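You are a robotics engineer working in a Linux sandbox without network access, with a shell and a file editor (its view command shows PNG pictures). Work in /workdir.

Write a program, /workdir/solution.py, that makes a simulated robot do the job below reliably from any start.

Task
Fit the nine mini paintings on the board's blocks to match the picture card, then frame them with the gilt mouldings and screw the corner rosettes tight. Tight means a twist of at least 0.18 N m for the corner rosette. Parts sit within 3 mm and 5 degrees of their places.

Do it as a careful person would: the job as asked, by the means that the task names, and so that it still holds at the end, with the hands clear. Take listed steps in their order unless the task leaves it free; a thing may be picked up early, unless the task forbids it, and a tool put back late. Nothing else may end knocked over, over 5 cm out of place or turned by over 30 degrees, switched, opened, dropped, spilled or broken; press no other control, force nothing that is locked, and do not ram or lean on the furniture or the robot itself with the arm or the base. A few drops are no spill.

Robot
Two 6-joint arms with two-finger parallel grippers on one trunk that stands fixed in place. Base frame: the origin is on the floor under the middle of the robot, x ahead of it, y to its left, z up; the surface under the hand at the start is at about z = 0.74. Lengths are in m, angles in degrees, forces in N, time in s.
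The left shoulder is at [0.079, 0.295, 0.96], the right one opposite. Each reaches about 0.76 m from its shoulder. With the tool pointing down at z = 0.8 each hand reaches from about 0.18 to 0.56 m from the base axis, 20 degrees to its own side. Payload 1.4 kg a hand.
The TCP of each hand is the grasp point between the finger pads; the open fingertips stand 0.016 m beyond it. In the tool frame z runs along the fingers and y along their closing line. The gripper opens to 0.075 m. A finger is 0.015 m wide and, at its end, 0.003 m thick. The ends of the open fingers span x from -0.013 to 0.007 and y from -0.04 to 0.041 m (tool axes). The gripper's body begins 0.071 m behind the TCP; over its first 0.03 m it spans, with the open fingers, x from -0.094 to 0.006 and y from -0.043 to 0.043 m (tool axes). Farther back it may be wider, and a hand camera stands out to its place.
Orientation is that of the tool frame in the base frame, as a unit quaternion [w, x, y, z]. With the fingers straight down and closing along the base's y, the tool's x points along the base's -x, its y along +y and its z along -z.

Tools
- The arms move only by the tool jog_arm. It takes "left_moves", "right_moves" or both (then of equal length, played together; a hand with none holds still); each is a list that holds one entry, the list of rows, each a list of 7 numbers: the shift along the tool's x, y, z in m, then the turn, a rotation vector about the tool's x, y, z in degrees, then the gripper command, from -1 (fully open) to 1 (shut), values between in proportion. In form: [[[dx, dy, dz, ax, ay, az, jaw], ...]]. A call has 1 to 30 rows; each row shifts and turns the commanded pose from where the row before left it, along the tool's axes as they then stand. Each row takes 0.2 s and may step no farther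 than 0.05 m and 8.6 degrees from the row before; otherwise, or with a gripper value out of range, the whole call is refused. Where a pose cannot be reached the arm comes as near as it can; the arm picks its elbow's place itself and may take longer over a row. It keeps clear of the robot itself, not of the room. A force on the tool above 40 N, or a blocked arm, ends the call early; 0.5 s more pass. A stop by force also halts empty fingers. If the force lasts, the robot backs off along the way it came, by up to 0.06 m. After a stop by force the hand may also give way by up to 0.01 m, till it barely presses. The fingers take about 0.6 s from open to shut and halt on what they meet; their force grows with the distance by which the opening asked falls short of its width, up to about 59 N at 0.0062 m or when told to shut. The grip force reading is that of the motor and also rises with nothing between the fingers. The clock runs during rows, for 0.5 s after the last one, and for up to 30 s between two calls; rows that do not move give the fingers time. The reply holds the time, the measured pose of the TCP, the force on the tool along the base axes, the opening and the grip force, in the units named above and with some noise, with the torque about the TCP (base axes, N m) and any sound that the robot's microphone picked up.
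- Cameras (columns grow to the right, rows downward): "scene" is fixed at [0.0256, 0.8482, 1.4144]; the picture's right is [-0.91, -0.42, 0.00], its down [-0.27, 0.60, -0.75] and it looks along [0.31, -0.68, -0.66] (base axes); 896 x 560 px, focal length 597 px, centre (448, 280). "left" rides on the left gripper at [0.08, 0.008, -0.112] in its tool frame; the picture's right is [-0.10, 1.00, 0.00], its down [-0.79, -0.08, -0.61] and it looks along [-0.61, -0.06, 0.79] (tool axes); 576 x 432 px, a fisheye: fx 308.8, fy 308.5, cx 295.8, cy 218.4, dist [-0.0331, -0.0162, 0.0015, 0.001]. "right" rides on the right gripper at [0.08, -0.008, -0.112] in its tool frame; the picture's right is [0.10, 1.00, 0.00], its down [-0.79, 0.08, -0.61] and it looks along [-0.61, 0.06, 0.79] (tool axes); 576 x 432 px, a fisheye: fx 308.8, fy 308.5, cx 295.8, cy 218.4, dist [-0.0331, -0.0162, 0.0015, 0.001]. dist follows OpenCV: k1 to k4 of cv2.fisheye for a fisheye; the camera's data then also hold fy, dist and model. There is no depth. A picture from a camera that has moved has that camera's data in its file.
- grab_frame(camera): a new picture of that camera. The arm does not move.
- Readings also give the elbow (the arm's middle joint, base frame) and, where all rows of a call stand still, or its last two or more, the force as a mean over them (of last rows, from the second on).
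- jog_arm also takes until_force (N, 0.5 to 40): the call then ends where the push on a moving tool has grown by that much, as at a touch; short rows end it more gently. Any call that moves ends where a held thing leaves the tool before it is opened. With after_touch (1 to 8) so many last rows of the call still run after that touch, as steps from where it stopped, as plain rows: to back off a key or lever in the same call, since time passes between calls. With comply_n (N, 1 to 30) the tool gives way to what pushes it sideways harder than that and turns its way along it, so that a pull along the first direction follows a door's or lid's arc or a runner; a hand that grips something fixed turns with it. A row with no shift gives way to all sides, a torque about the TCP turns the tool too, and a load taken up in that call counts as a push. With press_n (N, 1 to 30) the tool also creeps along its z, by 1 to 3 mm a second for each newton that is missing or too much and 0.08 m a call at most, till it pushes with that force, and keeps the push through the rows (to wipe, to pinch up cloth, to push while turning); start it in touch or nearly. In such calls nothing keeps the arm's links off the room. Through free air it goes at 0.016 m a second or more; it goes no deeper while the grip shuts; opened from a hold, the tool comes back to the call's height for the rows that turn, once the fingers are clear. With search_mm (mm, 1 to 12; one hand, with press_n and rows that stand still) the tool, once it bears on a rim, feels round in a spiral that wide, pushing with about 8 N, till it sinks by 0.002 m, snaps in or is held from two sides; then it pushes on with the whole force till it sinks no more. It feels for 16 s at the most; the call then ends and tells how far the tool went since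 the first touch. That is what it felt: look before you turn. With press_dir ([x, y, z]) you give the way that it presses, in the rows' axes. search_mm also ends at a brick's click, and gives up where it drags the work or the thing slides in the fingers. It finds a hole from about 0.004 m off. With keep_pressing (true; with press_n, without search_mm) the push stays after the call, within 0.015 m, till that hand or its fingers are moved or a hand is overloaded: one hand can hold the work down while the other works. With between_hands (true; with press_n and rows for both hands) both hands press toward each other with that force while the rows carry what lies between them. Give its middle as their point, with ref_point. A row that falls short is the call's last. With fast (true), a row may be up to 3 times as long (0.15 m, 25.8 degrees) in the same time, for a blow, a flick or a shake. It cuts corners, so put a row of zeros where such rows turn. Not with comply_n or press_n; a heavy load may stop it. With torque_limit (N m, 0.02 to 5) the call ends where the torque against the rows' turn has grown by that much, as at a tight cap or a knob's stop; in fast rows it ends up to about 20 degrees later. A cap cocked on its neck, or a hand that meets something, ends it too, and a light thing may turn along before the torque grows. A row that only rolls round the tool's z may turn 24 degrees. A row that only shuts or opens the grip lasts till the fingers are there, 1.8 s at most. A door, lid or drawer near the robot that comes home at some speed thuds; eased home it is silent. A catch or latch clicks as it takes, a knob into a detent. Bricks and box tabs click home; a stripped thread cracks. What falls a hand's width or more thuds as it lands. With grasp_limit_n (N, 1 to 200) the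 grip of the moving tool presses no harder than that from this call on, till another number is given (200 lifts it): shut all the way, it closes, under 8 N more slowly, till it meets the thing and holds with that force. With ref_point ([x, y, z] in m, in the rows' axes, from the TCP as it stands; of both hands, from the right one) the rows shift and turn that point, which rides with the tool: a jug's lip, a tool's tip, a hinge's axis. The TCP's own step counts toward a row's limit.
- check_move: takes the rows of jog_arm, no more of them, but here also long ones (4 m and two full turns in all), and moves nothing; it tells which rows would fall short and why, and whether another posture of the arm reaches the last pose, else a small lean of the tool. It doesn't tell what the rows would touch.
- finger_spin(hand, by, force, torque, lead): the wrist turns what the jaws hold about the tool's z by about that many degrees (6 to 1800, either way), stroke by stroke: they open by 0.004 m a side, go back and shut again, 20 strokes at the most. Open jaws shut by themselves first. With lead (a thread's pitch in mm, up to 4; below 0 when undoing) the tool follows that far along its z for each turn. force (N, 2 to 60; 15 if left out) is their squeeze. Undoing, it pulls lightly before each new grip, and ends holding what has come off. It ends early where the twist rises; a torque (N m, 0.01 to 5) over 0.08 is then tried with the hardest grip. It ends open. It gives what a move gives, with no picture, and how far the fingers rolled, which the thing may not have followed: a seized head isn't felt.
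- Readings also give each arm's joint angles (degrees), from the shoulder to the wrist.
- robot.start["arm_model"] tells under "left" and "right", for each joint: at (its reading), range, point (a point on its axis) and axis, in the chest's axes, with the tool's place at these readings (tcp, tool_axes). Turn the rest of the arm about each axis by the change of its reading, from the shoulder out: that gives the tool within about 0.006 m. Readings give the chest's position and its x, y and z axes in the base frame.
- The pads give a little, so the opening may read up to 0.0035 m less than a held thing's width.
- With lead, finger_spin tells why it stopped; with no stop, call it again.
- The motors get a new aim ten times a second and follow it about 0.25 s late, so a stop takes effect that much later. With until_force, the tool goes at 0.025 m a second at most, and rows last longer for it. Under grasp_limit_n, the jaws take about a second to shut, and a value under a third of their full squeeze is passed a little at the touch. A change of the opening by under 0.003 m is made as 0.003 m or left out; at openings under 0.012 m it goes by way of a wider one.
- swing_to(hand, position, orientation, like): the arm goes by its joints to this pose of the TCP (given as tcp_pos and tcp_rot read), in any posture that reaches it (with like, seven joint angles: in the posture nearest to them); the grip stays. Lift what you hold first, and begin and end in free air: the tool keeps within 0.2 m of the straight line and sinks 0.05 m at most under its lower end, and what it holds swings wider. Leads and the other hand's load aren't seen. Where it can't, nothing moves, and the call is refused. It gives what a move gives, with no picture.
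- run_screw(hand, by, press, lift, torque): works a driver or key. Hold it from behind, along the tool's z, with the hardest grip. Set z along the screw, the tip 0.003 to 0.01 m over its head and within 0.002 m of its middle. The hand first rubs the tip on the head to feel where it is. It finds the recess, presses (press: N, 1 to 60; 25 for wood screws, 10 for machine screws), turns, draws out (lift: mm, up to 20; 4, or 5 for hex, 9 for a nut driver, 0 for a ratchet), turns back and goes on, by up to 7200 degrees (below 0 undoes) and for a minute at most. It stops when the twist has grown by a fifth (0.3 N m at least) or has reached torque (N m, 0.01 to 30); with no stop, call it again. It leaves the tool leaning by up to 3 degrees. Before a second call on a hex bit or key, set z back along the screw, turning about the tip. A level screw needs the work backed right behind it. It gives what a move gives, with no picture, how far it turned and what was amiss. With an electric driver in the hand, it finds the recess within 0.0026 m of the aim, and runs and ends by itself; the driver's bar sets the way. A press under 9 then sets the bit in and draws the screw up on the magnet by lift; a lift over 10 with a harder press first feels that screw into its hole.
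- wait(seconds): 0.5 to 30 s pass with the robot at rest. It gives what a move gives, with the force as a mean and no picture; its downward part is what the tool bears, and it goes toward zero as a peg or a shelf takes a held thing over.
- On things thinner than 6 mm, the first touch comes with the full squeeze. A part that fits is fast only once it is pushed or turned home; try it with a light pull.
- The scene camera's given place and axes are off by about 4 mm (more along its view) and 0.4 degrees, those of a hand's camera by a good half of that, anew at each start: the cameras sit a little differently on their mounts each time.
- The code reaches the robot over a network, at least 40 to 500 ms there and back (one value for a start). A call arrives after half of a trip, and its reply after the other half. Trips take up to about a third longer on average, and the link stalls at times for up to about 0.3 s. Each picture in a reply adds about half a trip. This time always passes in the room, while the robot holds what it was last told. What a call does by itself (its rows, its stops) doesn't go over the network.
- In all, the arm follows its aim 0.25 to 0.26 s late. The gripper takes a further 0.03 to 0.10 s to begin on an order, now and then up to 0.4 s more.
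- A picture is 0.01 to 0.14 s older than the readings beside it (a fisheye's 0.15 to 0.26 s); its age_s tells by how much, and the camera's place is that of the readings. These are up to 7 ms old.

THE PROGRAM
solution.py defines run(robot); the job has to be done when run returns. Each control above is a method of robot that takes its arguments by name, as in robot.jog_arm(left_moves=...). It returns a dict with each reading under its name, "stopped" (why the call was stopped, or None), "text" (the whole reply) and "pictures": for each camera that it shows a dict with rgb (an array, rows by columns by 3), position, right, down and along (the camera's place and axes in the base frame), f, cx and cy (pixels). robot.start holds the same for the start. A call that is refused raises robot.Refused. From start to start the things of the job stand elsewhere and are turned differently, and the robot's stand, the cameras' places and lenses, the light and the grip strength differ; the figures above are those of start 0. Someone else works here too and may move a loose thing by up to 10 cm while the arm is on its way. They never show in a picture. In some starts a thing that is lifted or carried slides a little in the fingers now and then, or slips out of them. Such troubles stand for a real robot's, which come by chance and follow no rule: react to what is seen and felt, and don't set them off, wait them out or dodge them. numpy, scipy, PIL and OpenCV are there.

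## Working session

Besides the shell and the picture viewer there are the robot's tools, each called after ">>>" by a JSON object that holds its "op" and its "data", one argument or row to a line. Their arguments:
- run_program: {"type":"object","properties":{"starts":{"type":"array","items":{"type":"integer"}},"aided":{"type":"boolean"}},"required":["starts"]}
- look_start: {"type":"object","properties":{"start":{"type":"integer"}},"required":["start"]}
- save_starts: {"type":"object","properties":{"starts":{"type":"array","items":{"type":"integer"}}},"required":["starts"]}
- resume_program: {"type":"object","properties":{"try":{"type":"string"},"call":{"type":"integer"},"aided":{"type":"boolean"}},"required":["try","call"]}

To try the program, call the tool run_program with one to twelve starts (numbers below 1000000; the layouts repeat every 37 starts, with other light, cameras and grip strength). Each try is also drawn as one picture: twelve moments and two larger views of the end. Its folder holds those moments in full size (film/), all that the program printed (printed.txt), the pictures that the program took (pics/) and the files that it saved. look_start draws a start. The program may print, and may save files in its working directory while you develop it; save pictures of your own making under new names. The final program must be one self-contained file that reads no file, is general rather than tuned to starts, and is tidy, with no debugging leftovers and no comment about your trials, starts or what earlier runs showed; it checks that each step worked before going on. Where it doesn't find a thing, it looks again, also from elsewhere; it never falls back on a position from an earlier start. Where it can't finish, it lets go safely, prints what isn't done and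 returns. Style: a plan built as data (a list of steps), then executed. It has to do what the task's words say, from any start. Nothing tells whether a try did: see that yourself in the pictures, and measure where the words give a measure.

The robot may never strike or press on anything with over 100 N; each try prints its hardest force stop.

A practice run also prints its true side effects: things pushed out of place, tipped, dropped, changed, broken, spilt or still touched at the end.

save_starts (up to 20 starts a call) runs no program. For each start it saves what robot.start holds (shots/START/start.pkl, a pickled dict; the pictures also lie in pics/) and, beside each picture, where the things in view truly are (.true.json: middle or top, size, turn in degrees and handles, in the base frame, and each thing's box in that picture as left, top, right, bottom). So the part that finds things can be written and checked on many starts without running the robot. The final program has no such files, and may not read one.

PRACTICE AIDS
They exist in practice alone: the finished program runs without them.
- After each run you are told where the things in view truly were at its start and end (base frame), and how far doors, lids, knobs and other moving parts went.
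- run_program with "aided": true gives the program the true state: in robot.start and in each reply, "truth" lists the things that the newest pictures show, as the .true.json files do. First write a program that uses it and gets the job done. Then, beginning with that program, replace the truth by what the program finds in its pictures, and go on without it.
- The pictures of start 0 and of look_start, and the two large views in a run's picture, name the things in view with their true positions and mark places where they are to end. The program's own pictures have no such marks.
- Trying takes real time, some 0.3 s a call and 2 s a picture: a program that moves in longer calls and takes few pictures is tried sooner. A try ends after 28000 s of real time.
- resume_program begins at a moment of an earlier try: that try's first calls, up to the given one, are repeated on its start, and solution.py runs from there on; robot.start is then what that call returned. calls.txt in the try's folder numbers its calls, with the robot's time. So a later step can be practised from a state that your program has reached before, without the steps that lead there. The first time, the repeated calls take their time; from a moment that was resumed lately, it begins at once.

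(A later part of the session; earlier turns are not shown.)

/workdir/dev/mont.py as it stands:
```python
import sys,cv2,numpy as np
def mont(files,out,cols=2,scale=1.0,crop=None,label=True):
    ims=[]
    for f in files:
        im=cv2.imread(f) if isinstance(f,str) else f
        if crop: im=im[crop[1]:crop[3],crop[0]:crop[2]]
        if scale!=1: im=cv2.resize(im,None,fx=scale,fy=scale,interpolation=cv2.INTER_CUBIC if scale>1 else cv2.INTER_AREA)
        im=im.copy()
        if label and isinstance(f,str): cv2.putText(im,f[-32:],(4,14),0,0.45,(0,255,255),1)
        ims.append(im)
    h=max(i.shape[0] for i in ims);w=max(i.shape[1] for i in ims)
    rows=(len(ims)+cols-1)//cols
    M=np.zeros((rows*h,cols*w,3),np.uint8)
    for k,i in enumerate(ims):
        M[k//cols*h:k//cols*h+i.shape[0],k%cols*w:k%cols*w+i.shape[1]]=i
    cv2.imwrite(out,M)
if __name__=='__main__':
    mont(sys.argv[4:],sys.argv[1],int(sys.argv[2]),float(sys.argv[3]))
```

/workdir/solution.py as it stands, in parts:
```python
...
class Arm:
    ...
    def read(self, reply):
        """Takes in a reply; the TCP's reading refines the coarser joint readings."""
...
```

View /workdir/runs/060_start37010/film.png

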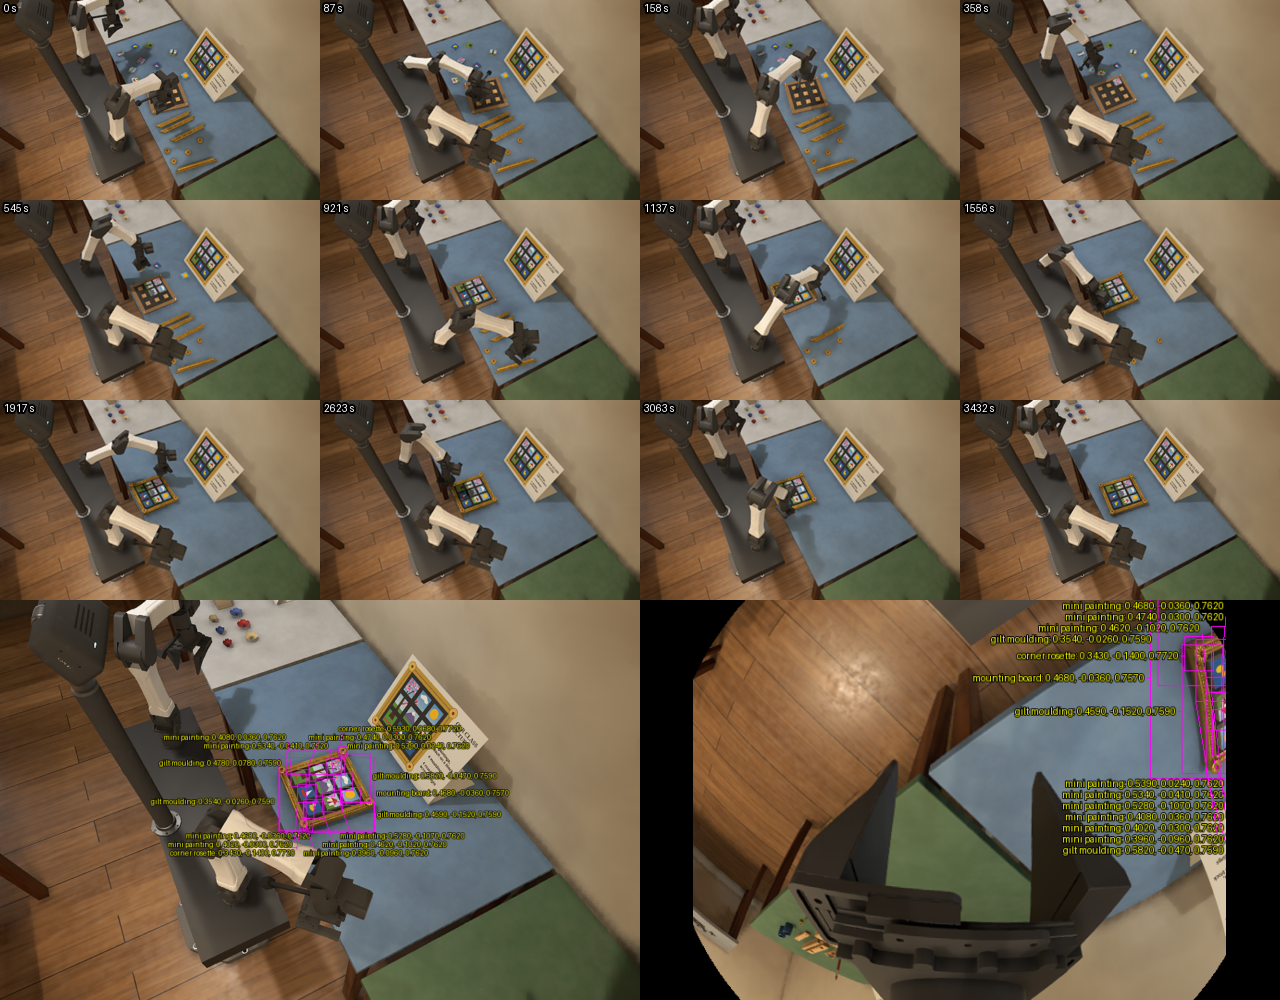

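View /workdir/tmp/last060a.png

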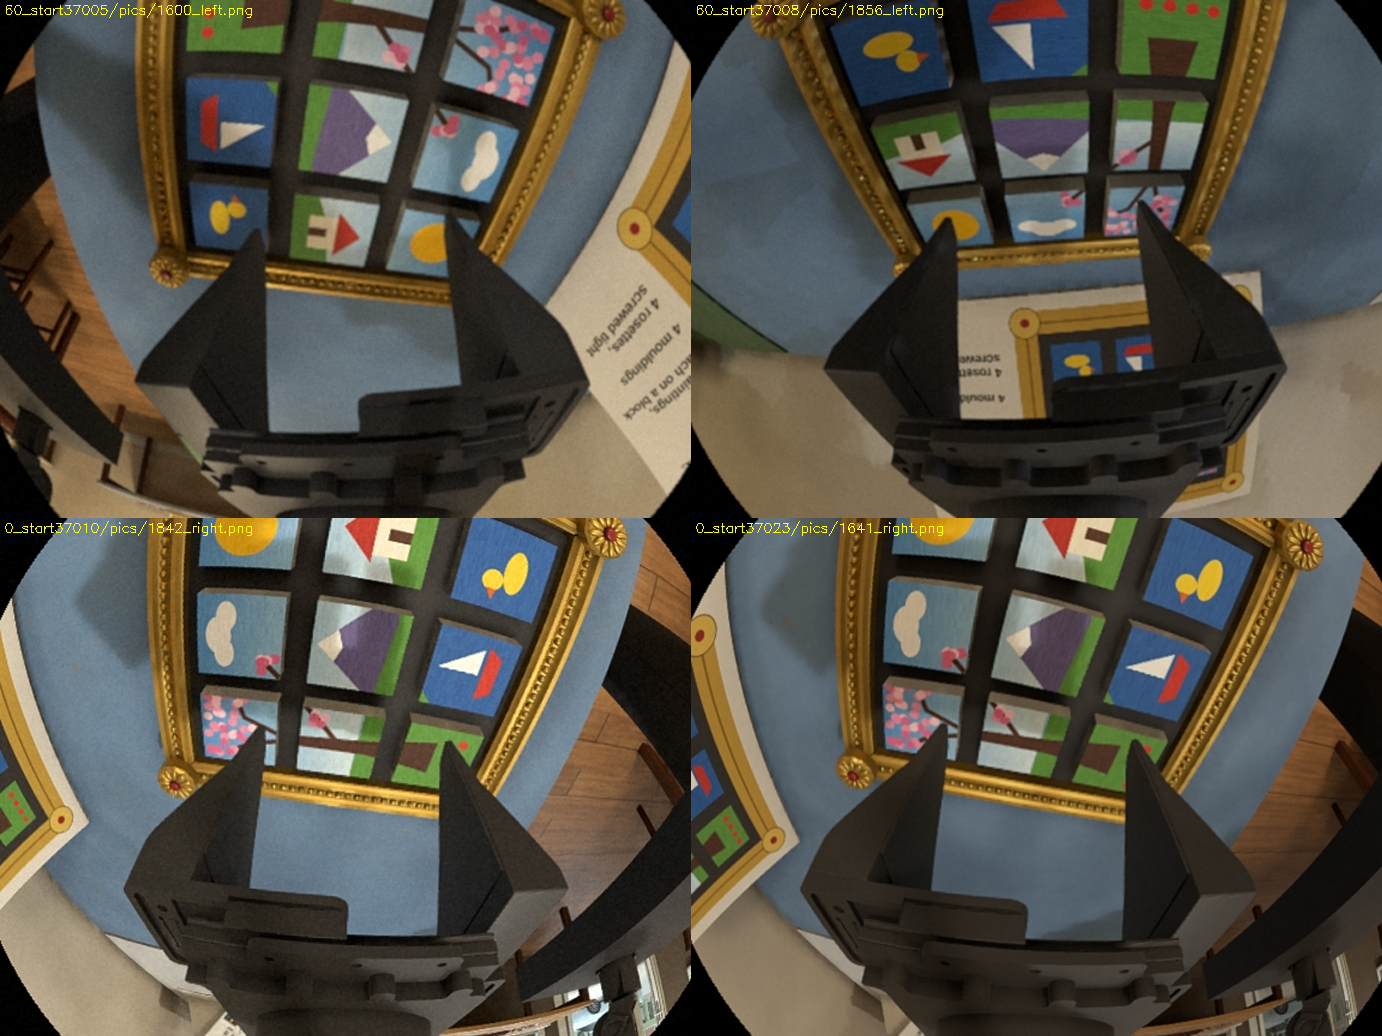

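View /workdir/tmp/last060b.png

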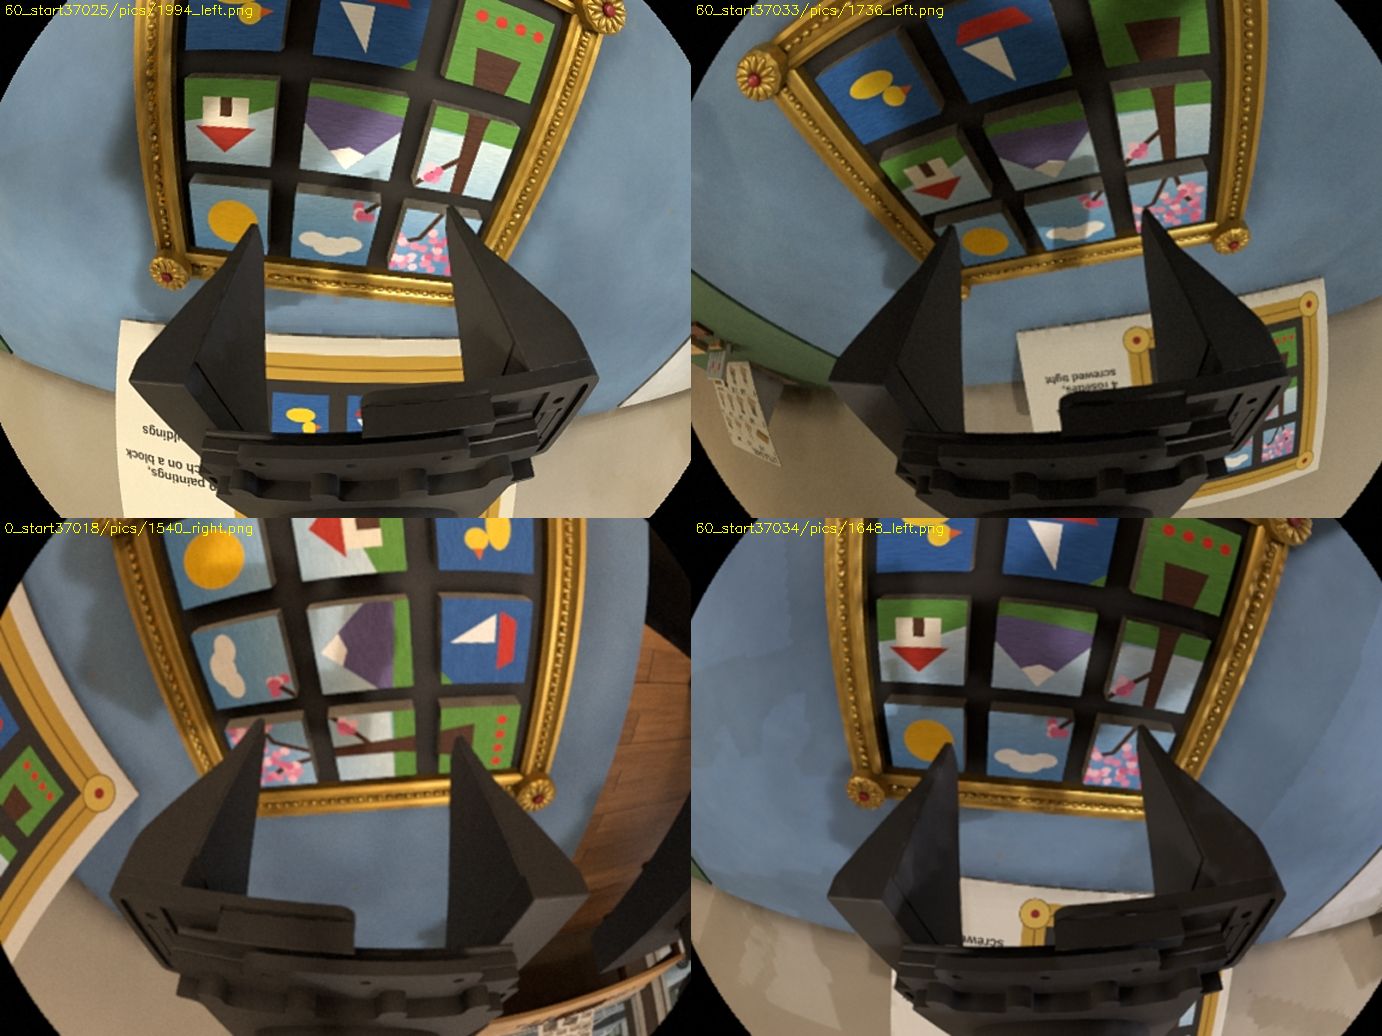

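```bash
cd /workdir; python - <<'E'
import glob,os,re,sys
sys.path.insert(0,'dev')
from mont import mont
r='runs/060_start37010'
calls=[l.split() for l in open(r+'/calls.txt') if l[0].isdigit()]
g=[(int(c[0]),float(c[1])) for c in calls if 'grab_frame' in c]
pics=sorted(glob.glob(r+'/pics/*.png'),key=lambda f:int(os.path.basename(f).split('_')[0]))[3:]
print(len(g),len(pics))
sel=[(f,t) for f,(n,t) in zip(pics,g) if 2450<t<3330]
print(' '.join(f"{os.path.basename(f)[:-4]}@{t:.0f}" for f,t in sel))
mont([f for f,t in sel][::max(1,len(sel)//30)][:30],'tmp/r3.png',6,0.48)
E
cat > tmp/meas060.py <<'E'
exec(open('tmp/meas058.py').read().split('D={')[0])
D={
37005:([.476,.09,179],[(.543,.155,-91),(.542,.089,-91),(.541,.023,-91),(.477,.156,-91),(.477,.09,-91),(.475,.023,-91),(.411,.157,-91),(.41,.091,-91),(.409,.025,-90)],[(.478,.205,179),(.362,.092,-91),(.591,.088,89),(.474,-.025,-1)],[(.364,.207),(.589,-.027)]),
37008:([.441,.098,-2],[(.509,.161,-92),(.507,.095,-92),(.505,.029,-92),(.443,.163,-92),(.442,.098,-92),(.439,.031,-91),(.377,.165,-92),(.375,.099,-92),(.373,.033,-92)],[(.327,.102,-92),(.438,-.017,-2),(.446,.212,178),(.558,.094,89)],[(.553,-.02),(.323,-.014)]),
37010:([.468,-.036,85],[(.539,.024,-95),(.534,-.041,-95),(.528,-.107,-95),(.474,.03,-95),(.468,-.036,-95),(.462,-.102,-95),(.408,.036,-96),(.402,-.03,-95),(.396,-.096,-95)],[(.459,-.152,-5),(.354,-.026,-95),(.478,.078,175),(.582,-.047,85)],[(.343,-.14),(.593,.068)]),
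37023:([.453,-.005,-8],[(.527,.052,-97),(.518,-.013,-98),(.509,-.079,-97),(.462,.06,-98),(.453,-.005,-100),(.444,-.07,-98),(.396,.07,-99),(.387,.004,-98),(.378,-.061,-98)],[(.339,.011,-98),(.437,-.119,-8),(.469,.11,172),(.566,-.021,82)],[(.323,-.102),(.355,.125)]),
37025:([.378,.123,89],[(.446,.188,-91),(.444,.122,-91),(.443,.056,-91),(.38,.188,-91),(.378,.123,-91),(.378,.056,-91),(.314,.189,-91),(.313,.123,-91),(.312,.057,-91)],[(.381,.237,179),(.376,.009,-1),(.493,.121,89),(.264,.125,-91)],[(.265,.24),(.492,.006)]),
37033:([.4,-.045,176],[(.47,.017,-93),(.466,-.049,-93),(.461,-.115,-94),(.405,.021,-95),(.4,-.045,-94),(.396,-.11,-94),(.339,.026,-93),(.334,-.04,-94),(.33,-.106,-94)],[(.286,-.037,-94),(.393,-.159,-4),(.408,.07,176),(.515,-.052,86)],[(.523,.062),(.507,-.167)]),
37018:([.435,.005,-93],[(.504,.068,-93),(.501,.002,-92),(.497,-.064,-92),(.438,.071,-92),(.435,.005,-92),(.431,-.061,-93),(.372,.075,-93),(.369,.008,-94),(.366,-.057,-93)],[(.43,-.109,-3),(.441,.12,177),(.551,0,87),(.32,.01,-93)],[(.555,.115),(.325,.126)]),
37034:([.368,-.007,-89],[(.434,.06,-89),(.435,-.006,-89),(.436,-.071,-89),(.368,.059,-90),(.368,-.007,-89),(.37,-.073,-89),(.302,.058,-89),(.303,-.008,-89),(.304,-.074,-89)],[(.37,-.121,1),(.254,-.009,-89),(.367,.108,-179),(.485,-.006,91)],[(.485,-.12),(.255,-.124)]),
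}
exec('S=.1145'+open('tmp/meas058.py').read().split('S=.1145')[1])
E
python tmp/meas060.py; echo; cat runs/0{57,58,60}_start*/printed.txt | sed -E 's/ [0-9]+:/:/; s/in row [0-9]+ \([a-z]+ hand\)//; s/; the commanded.*//' | sort | uniq -c | sort -rn; grep -n "^TIGHT\|TIGHT,\|TIGHT =" solution.py
```

```text
389 389
1405_left@2451 1407_left@2456 1410_right@2464 1412_right@2468 1415_left@2478 1424_left@2498 1431_left@2516 1438_left@2534 1446_left@2552 1453_left@2572 1461_left@2589 1468_left@2608 1478_left@2628 1487_left@2648 1494_left@2667 1501_left@2685 1514_left@2708 1527_left@2731 1529_left@2735 1532_right@2743 1535_left@2753 1539_right@2762 1541_right@2766 1550_right@2780 1553_left@2790 1556_right@2799 1559_left@2808 1562_right@2818 1564_right@2821 1566_right@2824 1575_right@2838 1578_left@2848 1581_right@2856 1584_left@2866 1587_right@2875 1589_right@2878 1591_right@2881 1593_right@2886 1602_left@2903 1605_left@2908 1608_right@2916 1611_left@2926 1614_right@2936 1616_right@2939 1625_right@2953 1628_left@2964 1631_right@2972 1634_left@2981 1637_right@2991 1639_right@2994 1648_right@3008 1651_left@3019 1654_right@3027 1656_right@3031 1658_right@3035 1666_right@3053 1674_right@3070 1682_right@3087 1689_right@3104 1702_right@3124 1711_right@3143 1718_right@3160 1725_right@3177 1732_right@3194 1739_right@3212 1747_right@3229 1754_right@3245 1767_right@3266 1780_right@3289 1783_left@3299 1786_right@3307 1789_left@3316 1791_left@3320 1794_left@3327
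37005 paintings 1.0 mm 1 deg; mouldings 0.5 mm 0 deg; rosettes 0.7 mm
37008 paintings 1.4 mm 1 deg; mouldings 2.6 mm 1 deg; rosettes 1.6 mm
37010 paintings 0.8 mm 1 deg; mouldings 2.2 mm 0 deg; rosettes 1.0 mm
37023 paintings 1.2 mm 2 deg; mouldings 1.6 mm 0 deg; rosettes 0.9 mm
37025 paintings 1.6 mm 0 deg; mouldings 1.1 mm 0 deg; rosettes 1.6 mm
37033 paintings 1.0 mm 1 deg; mouldings 1.3 mm 0 deg; rosettes 1.1 mm
37018 paintings 0.8 mm 1 deg; mouldings 1.9 mm 0 deg; rosettes 1.8 mm
37034 paintings 1.2 mm 1 deg; mouldings 2.7 mm 0 deg; rosettes 0.7 mm

     24 Done.
      7 start rosette: the rosette does not go onto its stud
      7 fit painting: the painting is not where it was
      6 tighten rosette: the rosette is not where the hand expects it
      6 lay moulding: stopped : the held thing left the tool
      5 fit painting: stopped : the held thing left the tool
      3 recover: the spot on the table is not free
      3 lay moulding: the moulding is not where it was
      2 fit painting: the spot on the table is not free
      2 fit painting: the fingers met something
      2 bring the board within reach: the moulding is not where it was
      1 tighten rosette: the rosette does not get tight
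      1 start rosette: the rosette is not where it was
      1 start rosette: stopped : the held thing left the tool
      1 slide the board back: the board did not come along
      1 lay moulding: stopped : the force on the tool passed its limit at 40 N (the readings are from after the stop)
      1 lay moulding: left hand out of reach, approached as far as the arm can
      1 fit painting: there is nowhere to look from
      1 fit painting: the painting does not sit in its place
      1 fit painting: the painting does not go onto its block
      1 fit painting: stopped : the force on the tool passed its limit at 40 N (the readings are from after the stop)
      1 fit painting: right hand out of reach, approached as far as the arm can
1483:TWIST_RISE, TIGHT = 0.15, 0.38  # N m; TIGHT leaves room for the error of the reading
```

View /workdir/tmp/r3.png

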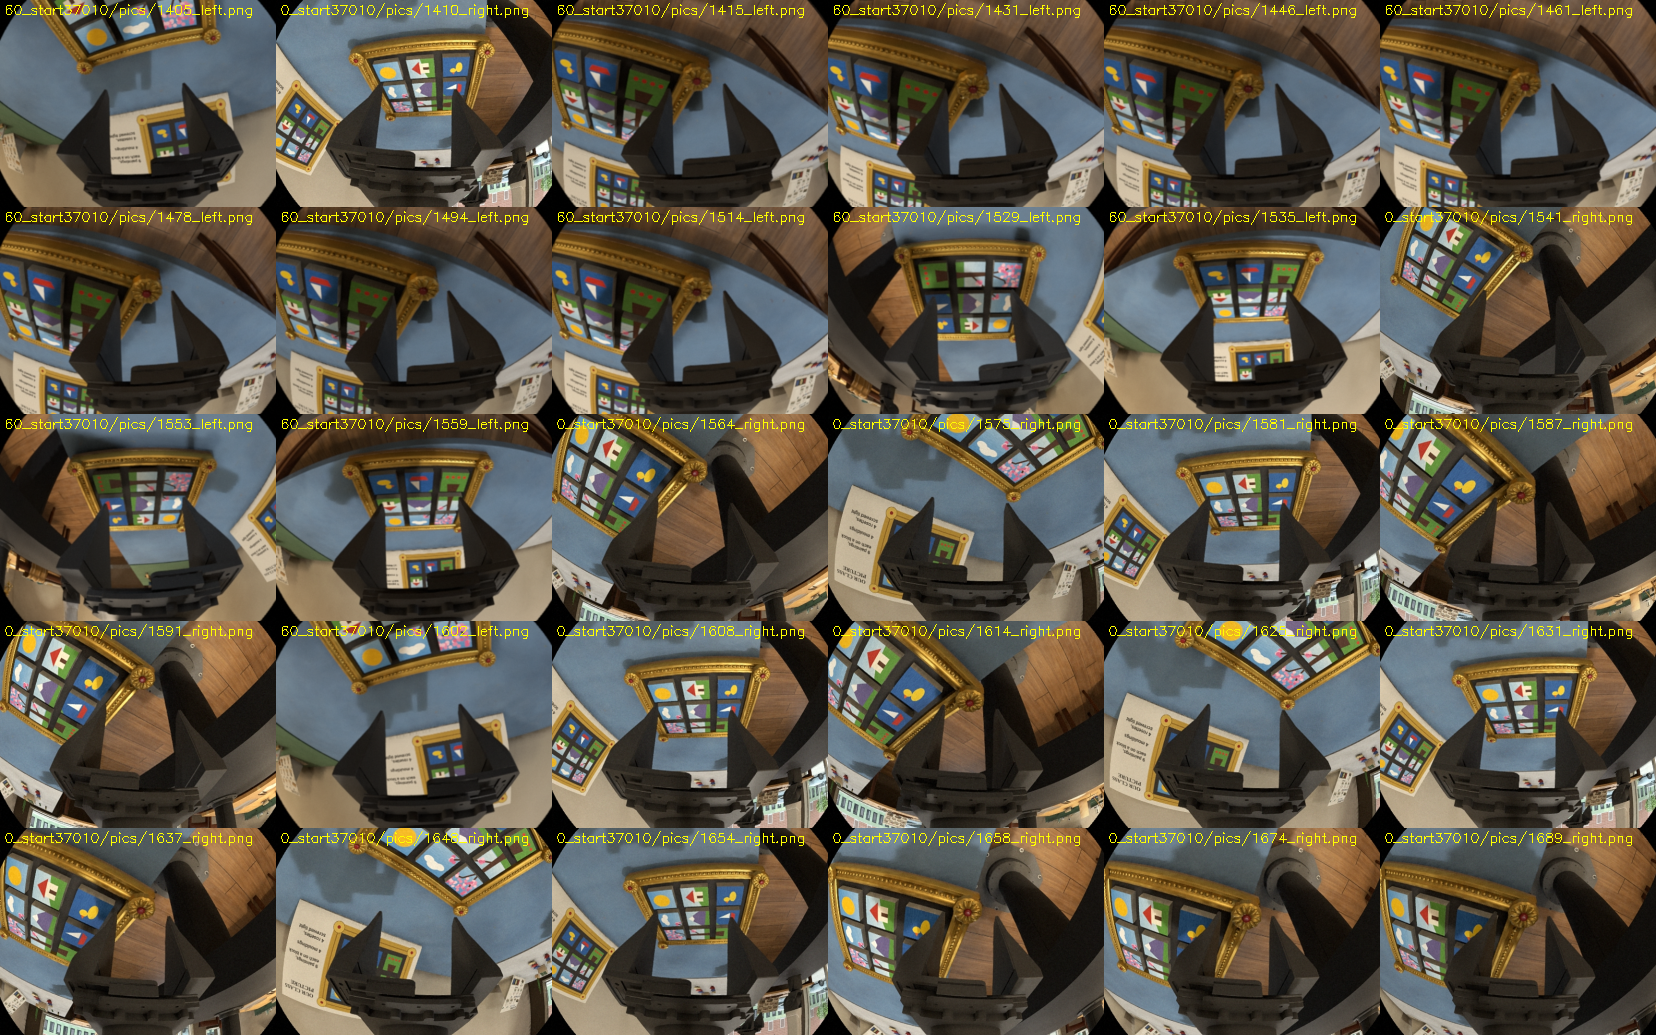

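```bash
cd /workdir; grep -n "def sits" -A42 solution.py; grep -n "def fit_rosette\|def gem\|def resting\|def close_fit\|def fit_part\|^def .*gem\|def see(" solution.py; cat dev/t_gold.py | head -60
```

```text
1143:    def sits(self, view, part):
1144-        """Whether a view shows a fitted painting on its block, or a rosette on its stud."""
1145-        place = self.board @ part.place
1146-        if part.kind is PAINTING:
1147-            found = self.sight(view, part, place, 2 * MM, 2 * MM, 1.5 * DEG)
1148-            good = found and self.recognise(view, found) is part and np.less(miss(found.pose, place), (2.2 * MM, 4 * MM, 3 * DEG)).all()
1149-        else:
1150-            spread = np.diag([1 * MM, 1 * MM, 4 * MM, 1e-3, 1e-3, 1e-3])
1151-            found = fit_within(view, GEM, place @ shift(z=-5 * MM), spread, view.clear)
1152-            aside, above, _ = miss(found.pose, place)
1153-            good = found.support > 0.65 and shows_face(view, part, found.pose) and aside < 2.5 * MM and above < 2 * MM
1154-        if good:
1155-            part.pose = found.pose
1156-        return bool(good)
1157-
1158-    def gaps(self, view, part):
1159-        """How far outward of its place each end of a laid moulding lies, or None. It goes by
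1160-        the paintings and by the edge that the moulding turns away from the camera."""
1161-        clear = view.without([rosette.hull for rosette in self.fitted(ROSETTE)])
1162-        board = fit(view, self.shape_of(self.fitted(PAINTING)), self.board, (1.5 * MM, 1.5 * MM, 0.3 * DEG, 0.5 * DEG), clear).pose
1163-        place = board @ part.place
1164-        edge = INNER_EDGE if place_of(inv(place) @ view.camera)[Y] > 0 else OUTER_EDGE
1165-        found = fit(view, edge, place, (3 * MM, 1e-5, 1e-5, 1.2 * DEG), clear)
1166-        if found.count < 35 or found.support < 0.7:
1167-            return None
1168-        part.pose = self.board @ inv(board) @ found.pose
1169-        return apply(inv(place) @ found.pose, MOULDING_ENDS)[:, Y]
1170-
1171-    def recognise(self, view, found):
1172-        """Which painting a fit shows, or None. It turns the fit upright."""
1173-        scores = likeness(view, found.pose, [painting.front[0].colour for painting in self.paintings])
1174-        index, quarters = np.unravel_index(scores.argmax(), scores.shape)
1175-        found.pose = found.pose @ turn(Z, quarters * QUARTER)
1176-        return self.paintings[index] if scores.max() > 0.6 else None
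1177-
1178-    def identify(self, view, part, guess, height, lean):
1179-        """Like sight, but it also makes sure which painting it is, and which way round and up a part lies."""
1180-        turns = {PAINTING: range(0, 90, 15), MOULDING: (0, 180), ROSETTE: (0,)}[part.kind]
1181-        fits = [self.sight(view, part, guess @ turn(Z, angle * DEG), 4 * MM, height, lean) for angle in turns]
1182-        fits = [found for found in fits if found and shows_face(view, part, found.pose)]
1183-        if part.kind is MOULDING:
1184-            clear = self.unhidden(view, part, not self.over_board(guess))
1185-            fits = [fit_mitres(view, found.pose, 1 * MM, clear) for found in fits]
1192:    def resting(self, view, part, pose):
import sys,os,glob
from rv import *
rng=np.random.default_rng(0)
def lg(v,P):
    ok=v.shows(P);c=np.log(sample(v.rgb,v.pixels(P)[None])[0][ok]+8);return np.c_[c[:,0]-c[:,1],c[:,1]-c[:,2],c[:,1]]
for d in sorted(glob.glob('/workdir/runs/0[45]*'))[-34:]:
    run=os.path.basename(d)
    if not os.path.exists(d+'/views'): continue
    ns=sorted(int(f[:-4]) for f in os.listdir(d+'/views'));acc={a:dict(g=[],w=[],b=[]) for a in('left','right')}
    for n in rng.choice(ns[35:220],25):
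        try: j,v=view_at(run,n)
        except Exception as e: continue
        S=j.scene;A=acc[v.arm.name]
        for p in S.parts:
            if p.kind is MOULDING and p.pose is not None and v.steepness(p.pose)>.5: A['g'].append(lg(v,apply(p.pose,np.c_[rng.uniform(-.09,.09,40),rng.uniform(-.007,.007,40),[.012]*40])))
        if v.steepness(S.board)>.5 and not v.arm.held:
            for pl in MOULDING_PLACES:
                if not S.part_at(pl): A['w'].append(lg(v,apply(S.board@pl,np.c_[rng.uniform(-.09,.09,40),rng.uniform(-.002,.006,40),[0]*40])))
        A['b'].append(lg(v,apply(S.board,np.c_[rng.uniform(-.2,.2,40),rng.choice([-.16,.16],40),[0]*40])))
    for a,A in acc.items():
        try:
            g,w,b=[np.vstack(A[k]) for k in 'gwb'];f=lambda x:' '.join('%.2f'%y for y in x)
            print(run[4:].replace('start',''),a[0],'gold RG',f(np.percentile(g[:,0],[15,50,85])),'GB',f(np.percentile(g[:,1],[15,50,85])),'| wood RG',f(np.percentile(w[:,0],[50])),'GB',f(np.percentile(w[:,1],[50,85])),'| blue',f(np.median(b,0)[:2]))
        except Exception: pass
```

```bash
cd /workdir; sed -n 505,800p solution.py
```

```text
OPPONENT = np.array([(0.2, 0.2, 0.2), (0.7, 0, -0.7), (-0.6, 1.2, -0.6)], np.float32).T


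@dataclass
class Fit:
    """A pose found in a picture, its covariance, and the number and share of edges that bear it out."""
    pose: np.ndarray
    covariance: np.ndarray
    count: int
    support: float


class View:
    """One picture of a hand camera, with the arm's state at that moment."""

    def __init__(self, arm, picture):
        self.arm, self.joints, self.lens = arm, arm.joints.copy(), picture
        self.rgb = cv2.GaussianBlur(picture["rgb"].astype(np.float32), (0, 0), 0.6)
        rows, columns = np.indices(self.rgb.shape[:2])
        self.clear = (np.hypot((columns - picture["cx"]) / picture["f"], (rows - picture["cy"]) / picture["fy"]) < 0.93
                      ).astype(np.uint8)
        for points in (finger_points(arm.gap, 1), finger_points(arm.gap, -1), palm_points(arm.gap)):
            self.clear = self.without([apply(self.hand, points)])

    @property
    def hand(self):
        return self.arm.hand_at(self.joints)

    @property
    def camera(self):
        return self.hand @ self.arm.mount()

    def pixels(self, points):
        x, y, z = np.moveaxis(apply(inv(self.camera), points), -1, 0)
        off_axis = np.hypot(x, y) + 1e-12
        angle = np.minimum(np.arctan2(off_axis, z), 1.4)
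        scale = angle * np.polyval([*self.lens["dist"][::-1], 1], angle ** 2) / off_axis
        return np.stack([self.lens["f"] * x * scale + self.lens["cx"], self.lens["fy"] * y * scale + self.lens["cy"]], -1)

    def without(self, bodies):
        """The mask of usable pixels, less those that the hulls of these sets of points cover."""
        clear = self.clear.copy()
        for points in bodies:
            corners = points[cv2.convexHull(self.pixels(points).astype(np.float32), returnPoints=False)[:, 0]]
            border = np.linspace(corners, np.roll(corners, -1, 0), 8, axis=1).reshape(-1, 3)
            border = np.round(self.pixels(border)).astype(np.int32)
            cv2.polylines(cv2.fillPoly(clear, [border], 0), [border], True, 0, 5)
        return clear

    def shows(self, points, hands=None):
        """Whether these points are in plain sight, or would be with the hand in other poses."""
        pixels = self.pixels(points if hands is None else apply(self.hand @ inv(hands), points))
        return sample(self.clear, pixels.reshape(-1, len(points), 2)).reshape(pixels.shape[:-1]) > 0

    def steepness(self, pose):
        """The sine of the angle at which the camera looks down on a place."""
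        return unit(place_of(self.camera) - place_of(pose))[2]

    def flatten(self, plane, half, grain, clear=None):
        """The picture as it falls on a plane (columns along its x, rows along its y), and where it is usable."""
        steps = [np.arange(-round(h / grain), round(h / grain) + 1) * grain for h in np.broadcast_to(half, 2)]
        x, y = np.meshgrid(*steps)
        pixels = self.pixels(apply(plane, np.stack([x, y, 0 * x], -1)))
        return sample(self.rgb, pixels), sample(self.clear if clear is None else clear, pixels).astype(np.float32)


def sample(image, pixels):
    return cv2.remap(image, pixels.astype(np.float32), None, cv2.INTER_LINEAR)


def contrasts(rgb, usable, width):
    """Local colour contrast: it hardly depends on exposure, colour cast or shade."""
    def mean(sigma):
        return cv2.GaussianBlur(logs, (0, 0), sigma) / (cv2.GaussianBlur(usable, (0, 0), sigma)[..., None] + 1e-4)
    logs = np.log(rgb + 8) @ OPPONENT * usable[..., None]
    contrast = 5 * (mean(0.6) - mean(width))
    return contrast / np.sqrt(1 + (contrast ** 2).sum(-1, keepdims=True)) * usable[..., None]


class Pattern:
    """What a thing looks like from above, for finding it roughly anywhere on a plane."""

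    def __init__(self, shape, grain, width, ground=None):
        self.outline, self.grain, self.width = shape[0].outline, grain, width
        self.reach = int(norm(shape[0].outline, axis=1).max() / grain + 2 * width)
        size = 8 * self.reach + 1
        rgb, self.footprint = np.full((size, size, 3), ground or shape[0].ground, np.float32), np.zeros((size, size), np.float32)
        for prism in shape:
            corners = np.round(prism.outline / grain * 4).astype(np.int32) + 4 * self.reach
            cv2.fillPoly(self.footprint, [corners], 1)
            if prism.ground:
                cv2.fillPoly(rgb, [corners], prism.colour)
            else:
                warp = cv2.getAffineTransform(np.float32(box(0.5, None, 0.5, 0.5)[:3] * (len(prism.colour) - 1)), np.float32(corners[:3]))
                cv2.warpAffine(prism.colour, warp, (size, size), rgb, borderMode=cv2.BORDER_TRANSPARENT)
        rgb = cv2.GaussianBlur(rgb, (0, 0), 1.5)[::4, ::4]
        self.footprint = cv2.dilate(self.footprint[::4, ::4], np.ones((2 * int(width) + 1,) * 2))
        self.contrasts = contrasts(rgb, np.ones_like(self.footprint), width) * self.footprint[..., None]

    def turned(self, yaw):
        warp = cv2.getRotationMatrix2D((self.reach, self.reach), -yaw / DEG, 1)
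        return [cv2.warpAffine(layer, warp, self.footprint.shape) for layer in (self.contrasts, self.footprint)]


def search(view, patterns, plane, half, yaws, most=1, clear=None):
    """The best matches of each pattern on a plane: (score up to 1, pattern's index, pose on the plane)."""
    grain, reach = patterns[0].grain, patterns[0].reach
    seen = contrasts(*view.flatten(plane, np.add(half, reach * grain), grain, clear), patterns[0].width)
    scores = np.zeros((len(patterns), len(yaws), seen.shape[0] - 2 * reach, seen.shape[1] - 2 * reach), np.float32)
    for k, yaw in enumerate(yaws):
        turned = [pattern.turned(yaw) for pattern in patterns]
        energy = cv2.matchTemplate((seen ** 2).sum(-1), turned[0][1], cv2.TM_CCORR)
        for index, (wanted, _) in enumerate(turned):
            scores[index, k] = 2 * cv2.matchTemplate(seen, wanted, cv2.TM_CCORR) / (energy + (wanted ** 2).sum())
    matches = []
    for index, score in enumerate(scores):
        best = score.max(0)
        for _ in range(most):
            row, column = np.unravel_index(best.argmax(), best.shape)
            x, y = (np.array([column, row]) - np.array(best.shape[::-1]) // 2) * grain
            pose = upright(x, y, 0, yaws[score[:, row, column].argmax()])
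            matches.append((float(best[row, column]), index, plane @ pose))
            taken = 1.8 * patterns[index].outline @ pose[:2, :2].T / grain + (column, row)
            cv2.fillPoly(best, [np.round(taken).astype(np.int32)], -1)
    return sorted(matches, key=lambda match: -match[0])


def visible_edges(shape, eye):
    """Edge points that an eye sees, their outward directions and the colour steps across them (0: any)."""
    edges = []
    for index, prism in enumerate(shape):
        points, outward, sides = prism.rim
        bottoms, tops, dark = (np.broadcast_to(value, len(prism.outline))[sides] for value in (prism.bottom, prism.top, prism.dark_sides))
        facing = ((eye[:2] - points) * outward[:, :2]).sum(1) > 0
        steps, shown = 0 * outward, sides >= 0
        if prism.ground:
            change = np.log(np.broadcast_to(np.add(prism.ground, 8), (len(prism.outline), 3))[sides] / np.add(prism.colour, 8))
            steps, shown = change - 0.7 * change.mean(1, keepdims=True), change.any(1)
            steps /= (steps * change).sum(1, keepdims=True) + 1e-9
        for heights, chosen in ((np.where(facing, bottoms, tops), shown), (tops, shown & facing & dark)):
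            edges.append(np.c_[points, heights, outward, steps, [index] * len(points)][chosen])
    edges = np.vstack(edges)
    for index, prism in enumerate(shape):
        solid = np.less(prism.bottom, prism.top).all()
        below = np.flatnonzero((edges[:, 2] < np.min(prism.top) - 0.5 * MM) & (edges[:, 9] != index) & solid)
        points = edges[below, :3]
        through = points + (eye - points) * ((np.min(prism.top) - points[:, 2:]) / (eye[2] - points[:, 2:]))
        edges = np.delete(edges, below[prism.covers(np.linspace(points, through, 4)[1:, :, :2], 1.5 * MM).any(0)], 0)
    return np.split(edges[:, :9], 3, axis=1)


class Probes:
    """The picture along short lines across the edges of a shape at a supposed pose."""

    def __init__(self, view, shape, pose, clear, length):
        points, outward, steps = visible_edges(shape, apply(inv(pose), place_of(view.camera)))
        pixels = view.pixels(apply(pose, points))
        along, out = (view.pixels(apply(pose, points + 1e-4 * way)) - pixels for way in (np.cross((0, 0, 1), outward), outward))
        across = unit(along[:, ::-1] * (1, -1))
        across *= np.sign((across * out).sum(1))[:, None]
        self.tolerance = np.hypot(1, 0.5 * MM * (across * out).sum(1) / 1e-4)
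        self.offsets = np.arange(-length, length + 0.25, 0.5)
        lines = pixels[:, None] + across[:, None] * np.arange(-length - 2, length + 2.25, 0.5)[:, None]
        colours, usable = sample(view.rgb, lines) + 8, sample(clear, lines)
        usable = usable[:, 2:-6] * usable[:, 6:-2]
        self.slopes = np.stack([((view.pixels(apply(pose @ motion(1e-6 * way), points)) - pixels) * across).sum(1) / 1e-6
                                for way in np.eye(6)], 1)
        change = np.log(colours[:, 8:] / colours[:, :-8])
        signed = steps.any(1)[:, None]
        strength = np.where(signed, 2 * (change * steps[:, None]).sum(-1), 5 * norm(change @ OPPONENT, axis=-1) - 0.2)
        self.strength = np.tanh(np.maximum(strength, 0)) * usable
        self.rise = colours[:, 6:-2] - colours[:, 2:-6]
        self.weights = np.where(signed[..., None], steps[:, None], change @ OPPONENT @ OPPONENT.T) / (colours[:, 8:] + colours[:, :-8])
        self.usable = usable[:, len(self.offsets) // 2] > 0

    def score(self, steps):
        """How well the edges would agree with the picture after each of these small motions."""
        index = np.clip(np.round(2 * (steps @ self.slopes.T - self.offsets[0])), 0, len(self.offsets) - 1).astype(int)
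        return self.strength[np.arange(len(self.slopes)), index].sum(1)

    def nearest(self, window):
        """The offset of the edge nearest to each line's middle, in pixels, and its strength."""
        lines = np.arange(len(self.slopes))
        peak = (self.strength * np.exp(-(self.offsets / window) ** 2 / 2)).argmax(1)
        rise = np.maximum((self.rise * self.weights[lines, peak][:, None]).sum(-1), 0) ** 2
        offset = self.offsets[peak]
        for _ in range(4):
            near = rise * np.exp(-((self.offsets - offset[:, None]) / 1.5) ** 2 / 2) + 1e-12
            offset = near @ self.offsets / near.sum(1)
        return offset, self.strength[lines, peak] * self.usable


def fit(view, shape, guess, spread, clear=None):
    """Fits the edges of a lying shape to a picture. Spread says how far off the guess may be:
    sideways, in height (which moves a thing along the line of sight), in lean and in yaw."""
    basis = np.diag(np.array(spread)[[0, 0, 1, 2, 2, 3]])
    sight = unit(apply(inv(guess), place_of(view.camera)))
    basis[:3, 2] = sight / max(sight[2], 0.5) * spread[1]
    return fit_within(view, shape, guess, basis, view.clear if clear is None else clear)


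def fit_held(view, shape, load, slide, sink, swing):
    """Fits a shape that the fingers hold: it may have slid and sunk between them, and swung about their closing line."""
    pitch = np.arctan2(load[0, 2], load[2, 2])
    heading = np.round(yaw_of(turn(Y, -pitch) @ load) / QUARTER) * QUARTER
    load = shift(load[0, 3], 0, load[2, 3]) @ turn(Y, pitch) @ turn(Z, heading)
    pinch = inv(load) @ shift(z=PINCH)
    axes = pinch[:3, :3]
    basis = np.block([[axes, np.cross(place_of(pinch), axes.T).T], [0 * axes, axes]])
    return fit_within(view, shape, view.hand @ load, basis * (slide, 0.4 * MM, sink, 0.4 * DEG, swing, 0.4 * DEG), view.clear)


def track_held(view, kind, shape, load):
    """Follows a held part from its last pose. It takes clear edges to show that it has moved far, or that a painting
    has risen in the fingers: any line behind a painting may pass for its far edge."""
    def worth(found):
        return found.support - 0.05 * (kind is PAINTING) * max(0, (inv(load) - inv(found.pose) @ view.hand)[2, 3] / MM)
    swing = (1 if kind is MOULDING else 3) * DEG
    found = fit_held(view, shape, load, 1.5 * MM, 1 * MM, swing)
    if found.support < 0.95 and kind is PAINTING:
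        found = max(found, fit_held(view, shape, load, 1.5 * MM, 1e-5, swing), key=worth)
    if found.support < 0.85:
        moved = fit_held(view, shape, load, 6 * MM, 3.5 * MM, 12 * DEG)
        moved = fit_held(view, shape, inv(view.hand) @ moved.pose, 1.5 * MM, 1 * MM, 3 * DEG)
        found = moved if worth(moved) > max(0.85, found.support + 0.1) else found
    return found


def fit_within(view, shape, guess, basis, clear):
    """Fits a shape's edges to a picture; the basis holds the likely errors of the guess as its columns."""
    prior = inv(basis @ basis.T)
    probes, step = Probes(view, shape, guess, clear, 20), np.zeros(6)
    if probes.usable.sum() < 8:
        return Fit(guess, inv(prior), 0, 0.0)
    draws = np.vstack([np.random.default_rng(0).normal(size=(400, 6)), np.kron(np.linspace(-2, 2, 16)[:, None], np.eye(6))])
    for scale in (1, 1, 0.6, 0.4, 0.25, 0.15):
        steps = np.vstack([step, step + scale * draws @ basis.T])
        step = steps[(probes.score(steps) - 0.01 * probes.usable.sum() * ((steps @ prior) * steps).sum(1)).argmax()]
        draws = np.roll(draws, 1, axis=1)
    pose = guess @ motion(step)
    for window in (4, 3, 2, 1.5, 1.5, 1.5):
        probes = Probes(view, shape, pose, clear, 8)
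        offset, strength = probes.nearest(window)
        drift, step = step_of(inv(guess) @ pose), np.zeros(6)
        for _ in range(3):
            weights = strength ** 2 / (1 + ((offset - probes.slopes @ step) / (0.4 * window)) ** 2) ** 2
            covariance = inv(probes.slopes.T * weights @ probes.slopes + prior)
            step = covariance @ (probes.slopes.T * weights @ offset - prior @ drift)
        pose = pose @ motion(step)
    count = int(((abs(offset - probes.slopes @ step) < probes.tolerance) & (strength > 0.4)).sum())
    return Fit(pose, covariance, count, count / max(probes.usable.sum(), 1))


def likeness(view, pose, arts):
    """How like each artwork (rows) a painting's face is, turned by each number of quarters (columns)."""
    def features(rgb):
        logs = cv2.GaussianBlur(np.log(rgb[3:-3, 3:-3] + 8) @ OPPONENT, (0, 0), 1.2)[seen]
        return unit((logs - logs.mean(0)).ravel())
    face, usable = view.flatten(pose @ shift(z=0.012), 0.025, 0.05 / (len(arts[0]) - 1))
    seen = usable[3:-3, 3:-3] > 0
    if seen.mean() < 0.6:
        return np.zeros((len(arts), 4))
    return np.array([[features(np.rot90(art, -quarters)) for quarters in range(4)] for art in arts]) @ features(face)


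# ---------------------------------------------------------------------------------- calibration

def find_fingertips(views):
    """Where the open hand lies in its camera's frame, from the brightest pixels of several pictures."""
    view = View(views[0].arm, dict(views[0].lens, rgb=np.max([view.lens["rgb"] for view in views], 0)))
    found = fit(view, FINGERTIPS, view.hand @ FINGERTIP_PLANE, (2.5 * MM, 1.2 * MM, 0.1 * DEG, 0.1 * DEG), 1 + 0 * view.clear)
    return place_of(inv(view.camera) @ found.pose @ inv(FINGERTIP_PLANE)) if found.support > 0.55 else None


def sight_bare_board(view, guess):
    """The fit of the empty board near a guess, or None."""
    found = fit(view, BOARD, guess, (5 * MM, 12 * MM, 3 * DEG, 3 * DEG))
    found = fit(view, BOARD, found.pose, (2 * MM, 8 * MM, 3 * DEG, 2 * DEG))
    return found if found.count > 150 and found.support > 0.7 else None


def search_bare_board(views):
    """The board's rough place on which most views agree, and those views with their fits.
    A match may be off by a row of blocks, so its neighbours are tried too."""
    pattern, sightings = Pattern(BOARD, 3 * MM, 4), []
    for view in views:
        *_, match = search(view, [pattern], shift(0.45, 0, TABLE + MAT_TOP), (0.27, 0.3), np.arange(-45, 45, 5) * DEG)[0]
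        fits = [sight_bare_board(view, match @ shift(i * BLOCK_PITCH, j * BLOCK_PITCH, -MAT_TOP)) for i, j in CELLS]
        if any(fits):
            sightings.append((view, max(filter(None, fits), key=lambda found: found.count)))
    if not sightings:
        raise Setback("the board is not in sight")
    places = np.array([place_of(found.pose) for _, found in sightings])
    agree = norm(places[:, None] - places, axis=2) < 0.05
    best = (agree @ [found.count for _, found in sightings] + 1e-3 * np.array([found.count for _, found in sightings])).argmax()
    board = upright(*places[best, :2], TABLE, wrap(yaw_of(sightings[best][1].pose), QUARTER))
```

```bash
cd /workdir; grep -n "def shows_face" -A22 solution.py; grep -n "^GEM" -B1 -A3 solution.py; cat runs/060_start37010/pics/1541_right.json; grep -n "class Arm" -A50 solution.py | head -90; python - <<'E'
import sys;sys.path.insert(0,'dev')
from mont import mont
mont([f'runs/060_start37010/pics/{n}_right.png' for n in (1539,1541,1562,1564,1566,1587,1589,1591,1593,1614,1616,1637,1639,1654,1656,1658)],'tmp/r3b.png',4,1.6,crop=(190,20,430,230))
E
```

```text
954:def shows_face(view, part, pose):
955-    """Whether a part shows the side that it is taken to: a rosette its red gem or its dark hole, a painting its plain back."""
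956-    def colours(outline, height):
957-        points = apply(pose, np.c_[outline, [height] * len(outline)])
958-        return (sample(view.rgb, view.pixels(points)[None])[0] + 8)[view.shows(points) | ~view.shows(points).any()]
959-    if part.kind is not ROSETTE:
960-        in_sight = view.shows(apply(pose, part.shape[0].hull)).mean() > 0.75 and unit(place_of(inv(pose) @ view.camera))[Z] > 0.4
961-        hues = (np.log(colours(np.vstack([disc(0.02, 24), disc(8 * MM, 8)]), 0.012)) @ OPPONENT)[:, 1:]
962-        return part.shape is part.front or in_sight and hues.std(0).max() < 0.04
963-    hole, gem, rim = (np.median(colours(disc(radius, 12), 0.012), 0) for radius in (1.5 * MM, 3.3 * MM, 0.011))
964-    is_red = gem[0] / rim[0] > 1.12 * gem[1] / rim[1]
965-    return not is_red and hole[0] < 0.72 * rim[0] if part.face_down else is_red
966-
967-
968-def is_plain(view, pose):
969-    """Whether a close view shows a moulding's plain back rather than its beads."""
970-    rgb, usable = view.flatten(pose @ shift(z=0.012), (0.095, 0.0075), 1 * MM)
971-    shown, shade = usable.min(0) > 0, np.log(rgb.sum(-1) + 24)
972-    return shown.sum() > 30 and np.median((shade - cv2.blur(shade, (9, 9))).std(0)[shown]) < 0.045
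973-
974-
975-def giltness(rgb):
976-    """How far each pixel has the colour of gilt, from -1 to 1."""
417-SET_ROSETTE = [replace(ROSETTE_SHAPE[0], ground=GOLD)]
418:GEM = [replace(ROSETTE_SHAPE[1], outline=disc(0.0049, 32))]
419-CARD = [Prism(box(0.1365), 0, 0, GOLD, WHITE, 10 * MM), Prism(box(0.1106), 0, 0, DARK, GOLD, 8 * MM),
420-        *(Prism(box(TILE_HALF, None, i * TILE_PITCH, j * TILE_PITCH), 0, 0, GREY, DARK, 8 * MM) for i, j in CELLS)]
421-CARD_SHEET = np.c_[box(0.215, 0.154, 0.06), np.zeros(4)]
{"position": [0.3385, -0.1639, 1.0033], "right": [-0.7809, -0.6244, -0.0159], "down": [-0.4674, 0.5671, 0.6782], "along": [-0.4145, 0.537, -0.7348], "f": 308.8, "cx": 295.8, "cy": 218.4, "fy": 308.5, "dist": [-0.0331, -0.0162, 0.0015, 0.001], "model": "fisheye", "age_s": 0.203}140:class Arm:
141-    """One arm: its calibrated kinematics, and moves that make up for the friction of its joints."""
142-
143-    def __init__(self, robot, name):
144-        self.robot, self.name = robot, name
145-        self.side = 1 if name == "left" else -1
146-        self.base = shift(0.06, 0.3 * self.side, 0.96)
147-        self.calibration, self.frame = np.zeros(len(CALIBRATION_SPREAD)), np.eye(4)
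148-        self.joints, self.sag = np.zeros(6), np.zeros(6)
149-        self.read(robot.start)
150-        self.aim = self.motors
151-        self.given_mount = inv(self.tcp_at(self.motors) @ TCP_TO_HAND) @ camera_pose(robot.start["pictures"][name])
152-        self.opening = FULLY_OPEN
153-        self.fingertips = self.held = self.load = None
154-
155-    def tcp_at(self, joints):
156-        """Where the motors put the TCP at these joint angles."""
157-        q = np.moveaxis(joints, -1, 0)
158-        return (self.base @ turn(Z, q[0]) @ shift(SHOULDER_OUT) @ turn(Y, q[1]) @ shift(z=UPPER_ARM)
159-                @ turn(Y, q[2]) @ shift(FOREARM_OUT, 0, FOREARM) @ turn(Y, q[3]) @ shift(z=WRIST)
160-                @ turn(X, q[4]) @ turn(Z, q[5]) @ WRIST_TO_TCP)
161-
162-    def base_error(self):
163-        return self.frame @ self.base @ motion(np.append(self.calibration[6:11], 0)) @ inv(self.base)
164-
165-    def hand_at(self, joints):
166-        """Where the hand truly is at these joint readings."""
167-        return self.base_error() @ self.tcp_at(joints + self.calibration[:6]) @ TCP_TO_HAND
168-
169-    def mount(self):
170-        return shift(*self.calibration[11:14]) @ self.given_mount @ motion(np.r_[0, 0, 0, self.calibration[14:]])
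171-
172-    def solve(self, hand, limit=JOINT_LOW[2] - KINK):
173-        """Joint readings for hand poses, and how much reach is to spare (below 0: it falls short)."""
174-        wrist = inv(self.base_error() @ self.base) @ hand @ inv(WRIST_TO_TCP @ TCP_TO_HAND)
175-        x, y, z = np.moveaxis(place_of(wrist), -1, 0)
176-        swing = np.arctan2(y, x)
177-        axes = turn(Z, -swing) @ wrist
178-        pitch = np.arctan2(axes[..., 0, 2], axes[..., 2, 2]) % (2 * np.pi)
179-        sway = -np.arcsin(np.clip(axes[..., 1, 2], -1, 1))
180-        roll = np.arctan2(axes[..., 1, 0], axes[..., 1, 1])
181-        out = np.hypot(x, y) - SHOULDER_OUT - WRIST * np.sin(pitch)
182-        up = z - WRIST * np.cos(pitch)
183-        lower = np.hypot(FOREARM_OUT, FOREARM)
184-        longest = UPPER_ARM ** 2 + lower ** 2 + 2 * UPPER_ARM * lower * np.cos(limit)
185-        spare = np.sqrt(np.maximum(longest - up ** 2, 0)) - out
186-        out = out + np.minimum(spare, 0)
187-        bend = np.arccos(np.clip((out ** 2 + up ** 2 - UPPER_ARM ** 2 - lower ** 2) / (2 * UPPER_ARM * lower), -1, 1))
188-        shoulder = np.arctan2(out, up) - np.arctan2(lower * np.sin(bend), UPPER_ARM + lower * np.cos(bend))
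189-        joints = np.stack([swing, shoulder, bend + KINK, pitch - shoulder - bend - KINK, sway, roll], -1)
190-        return joints - self.calibration[:6], spare
```

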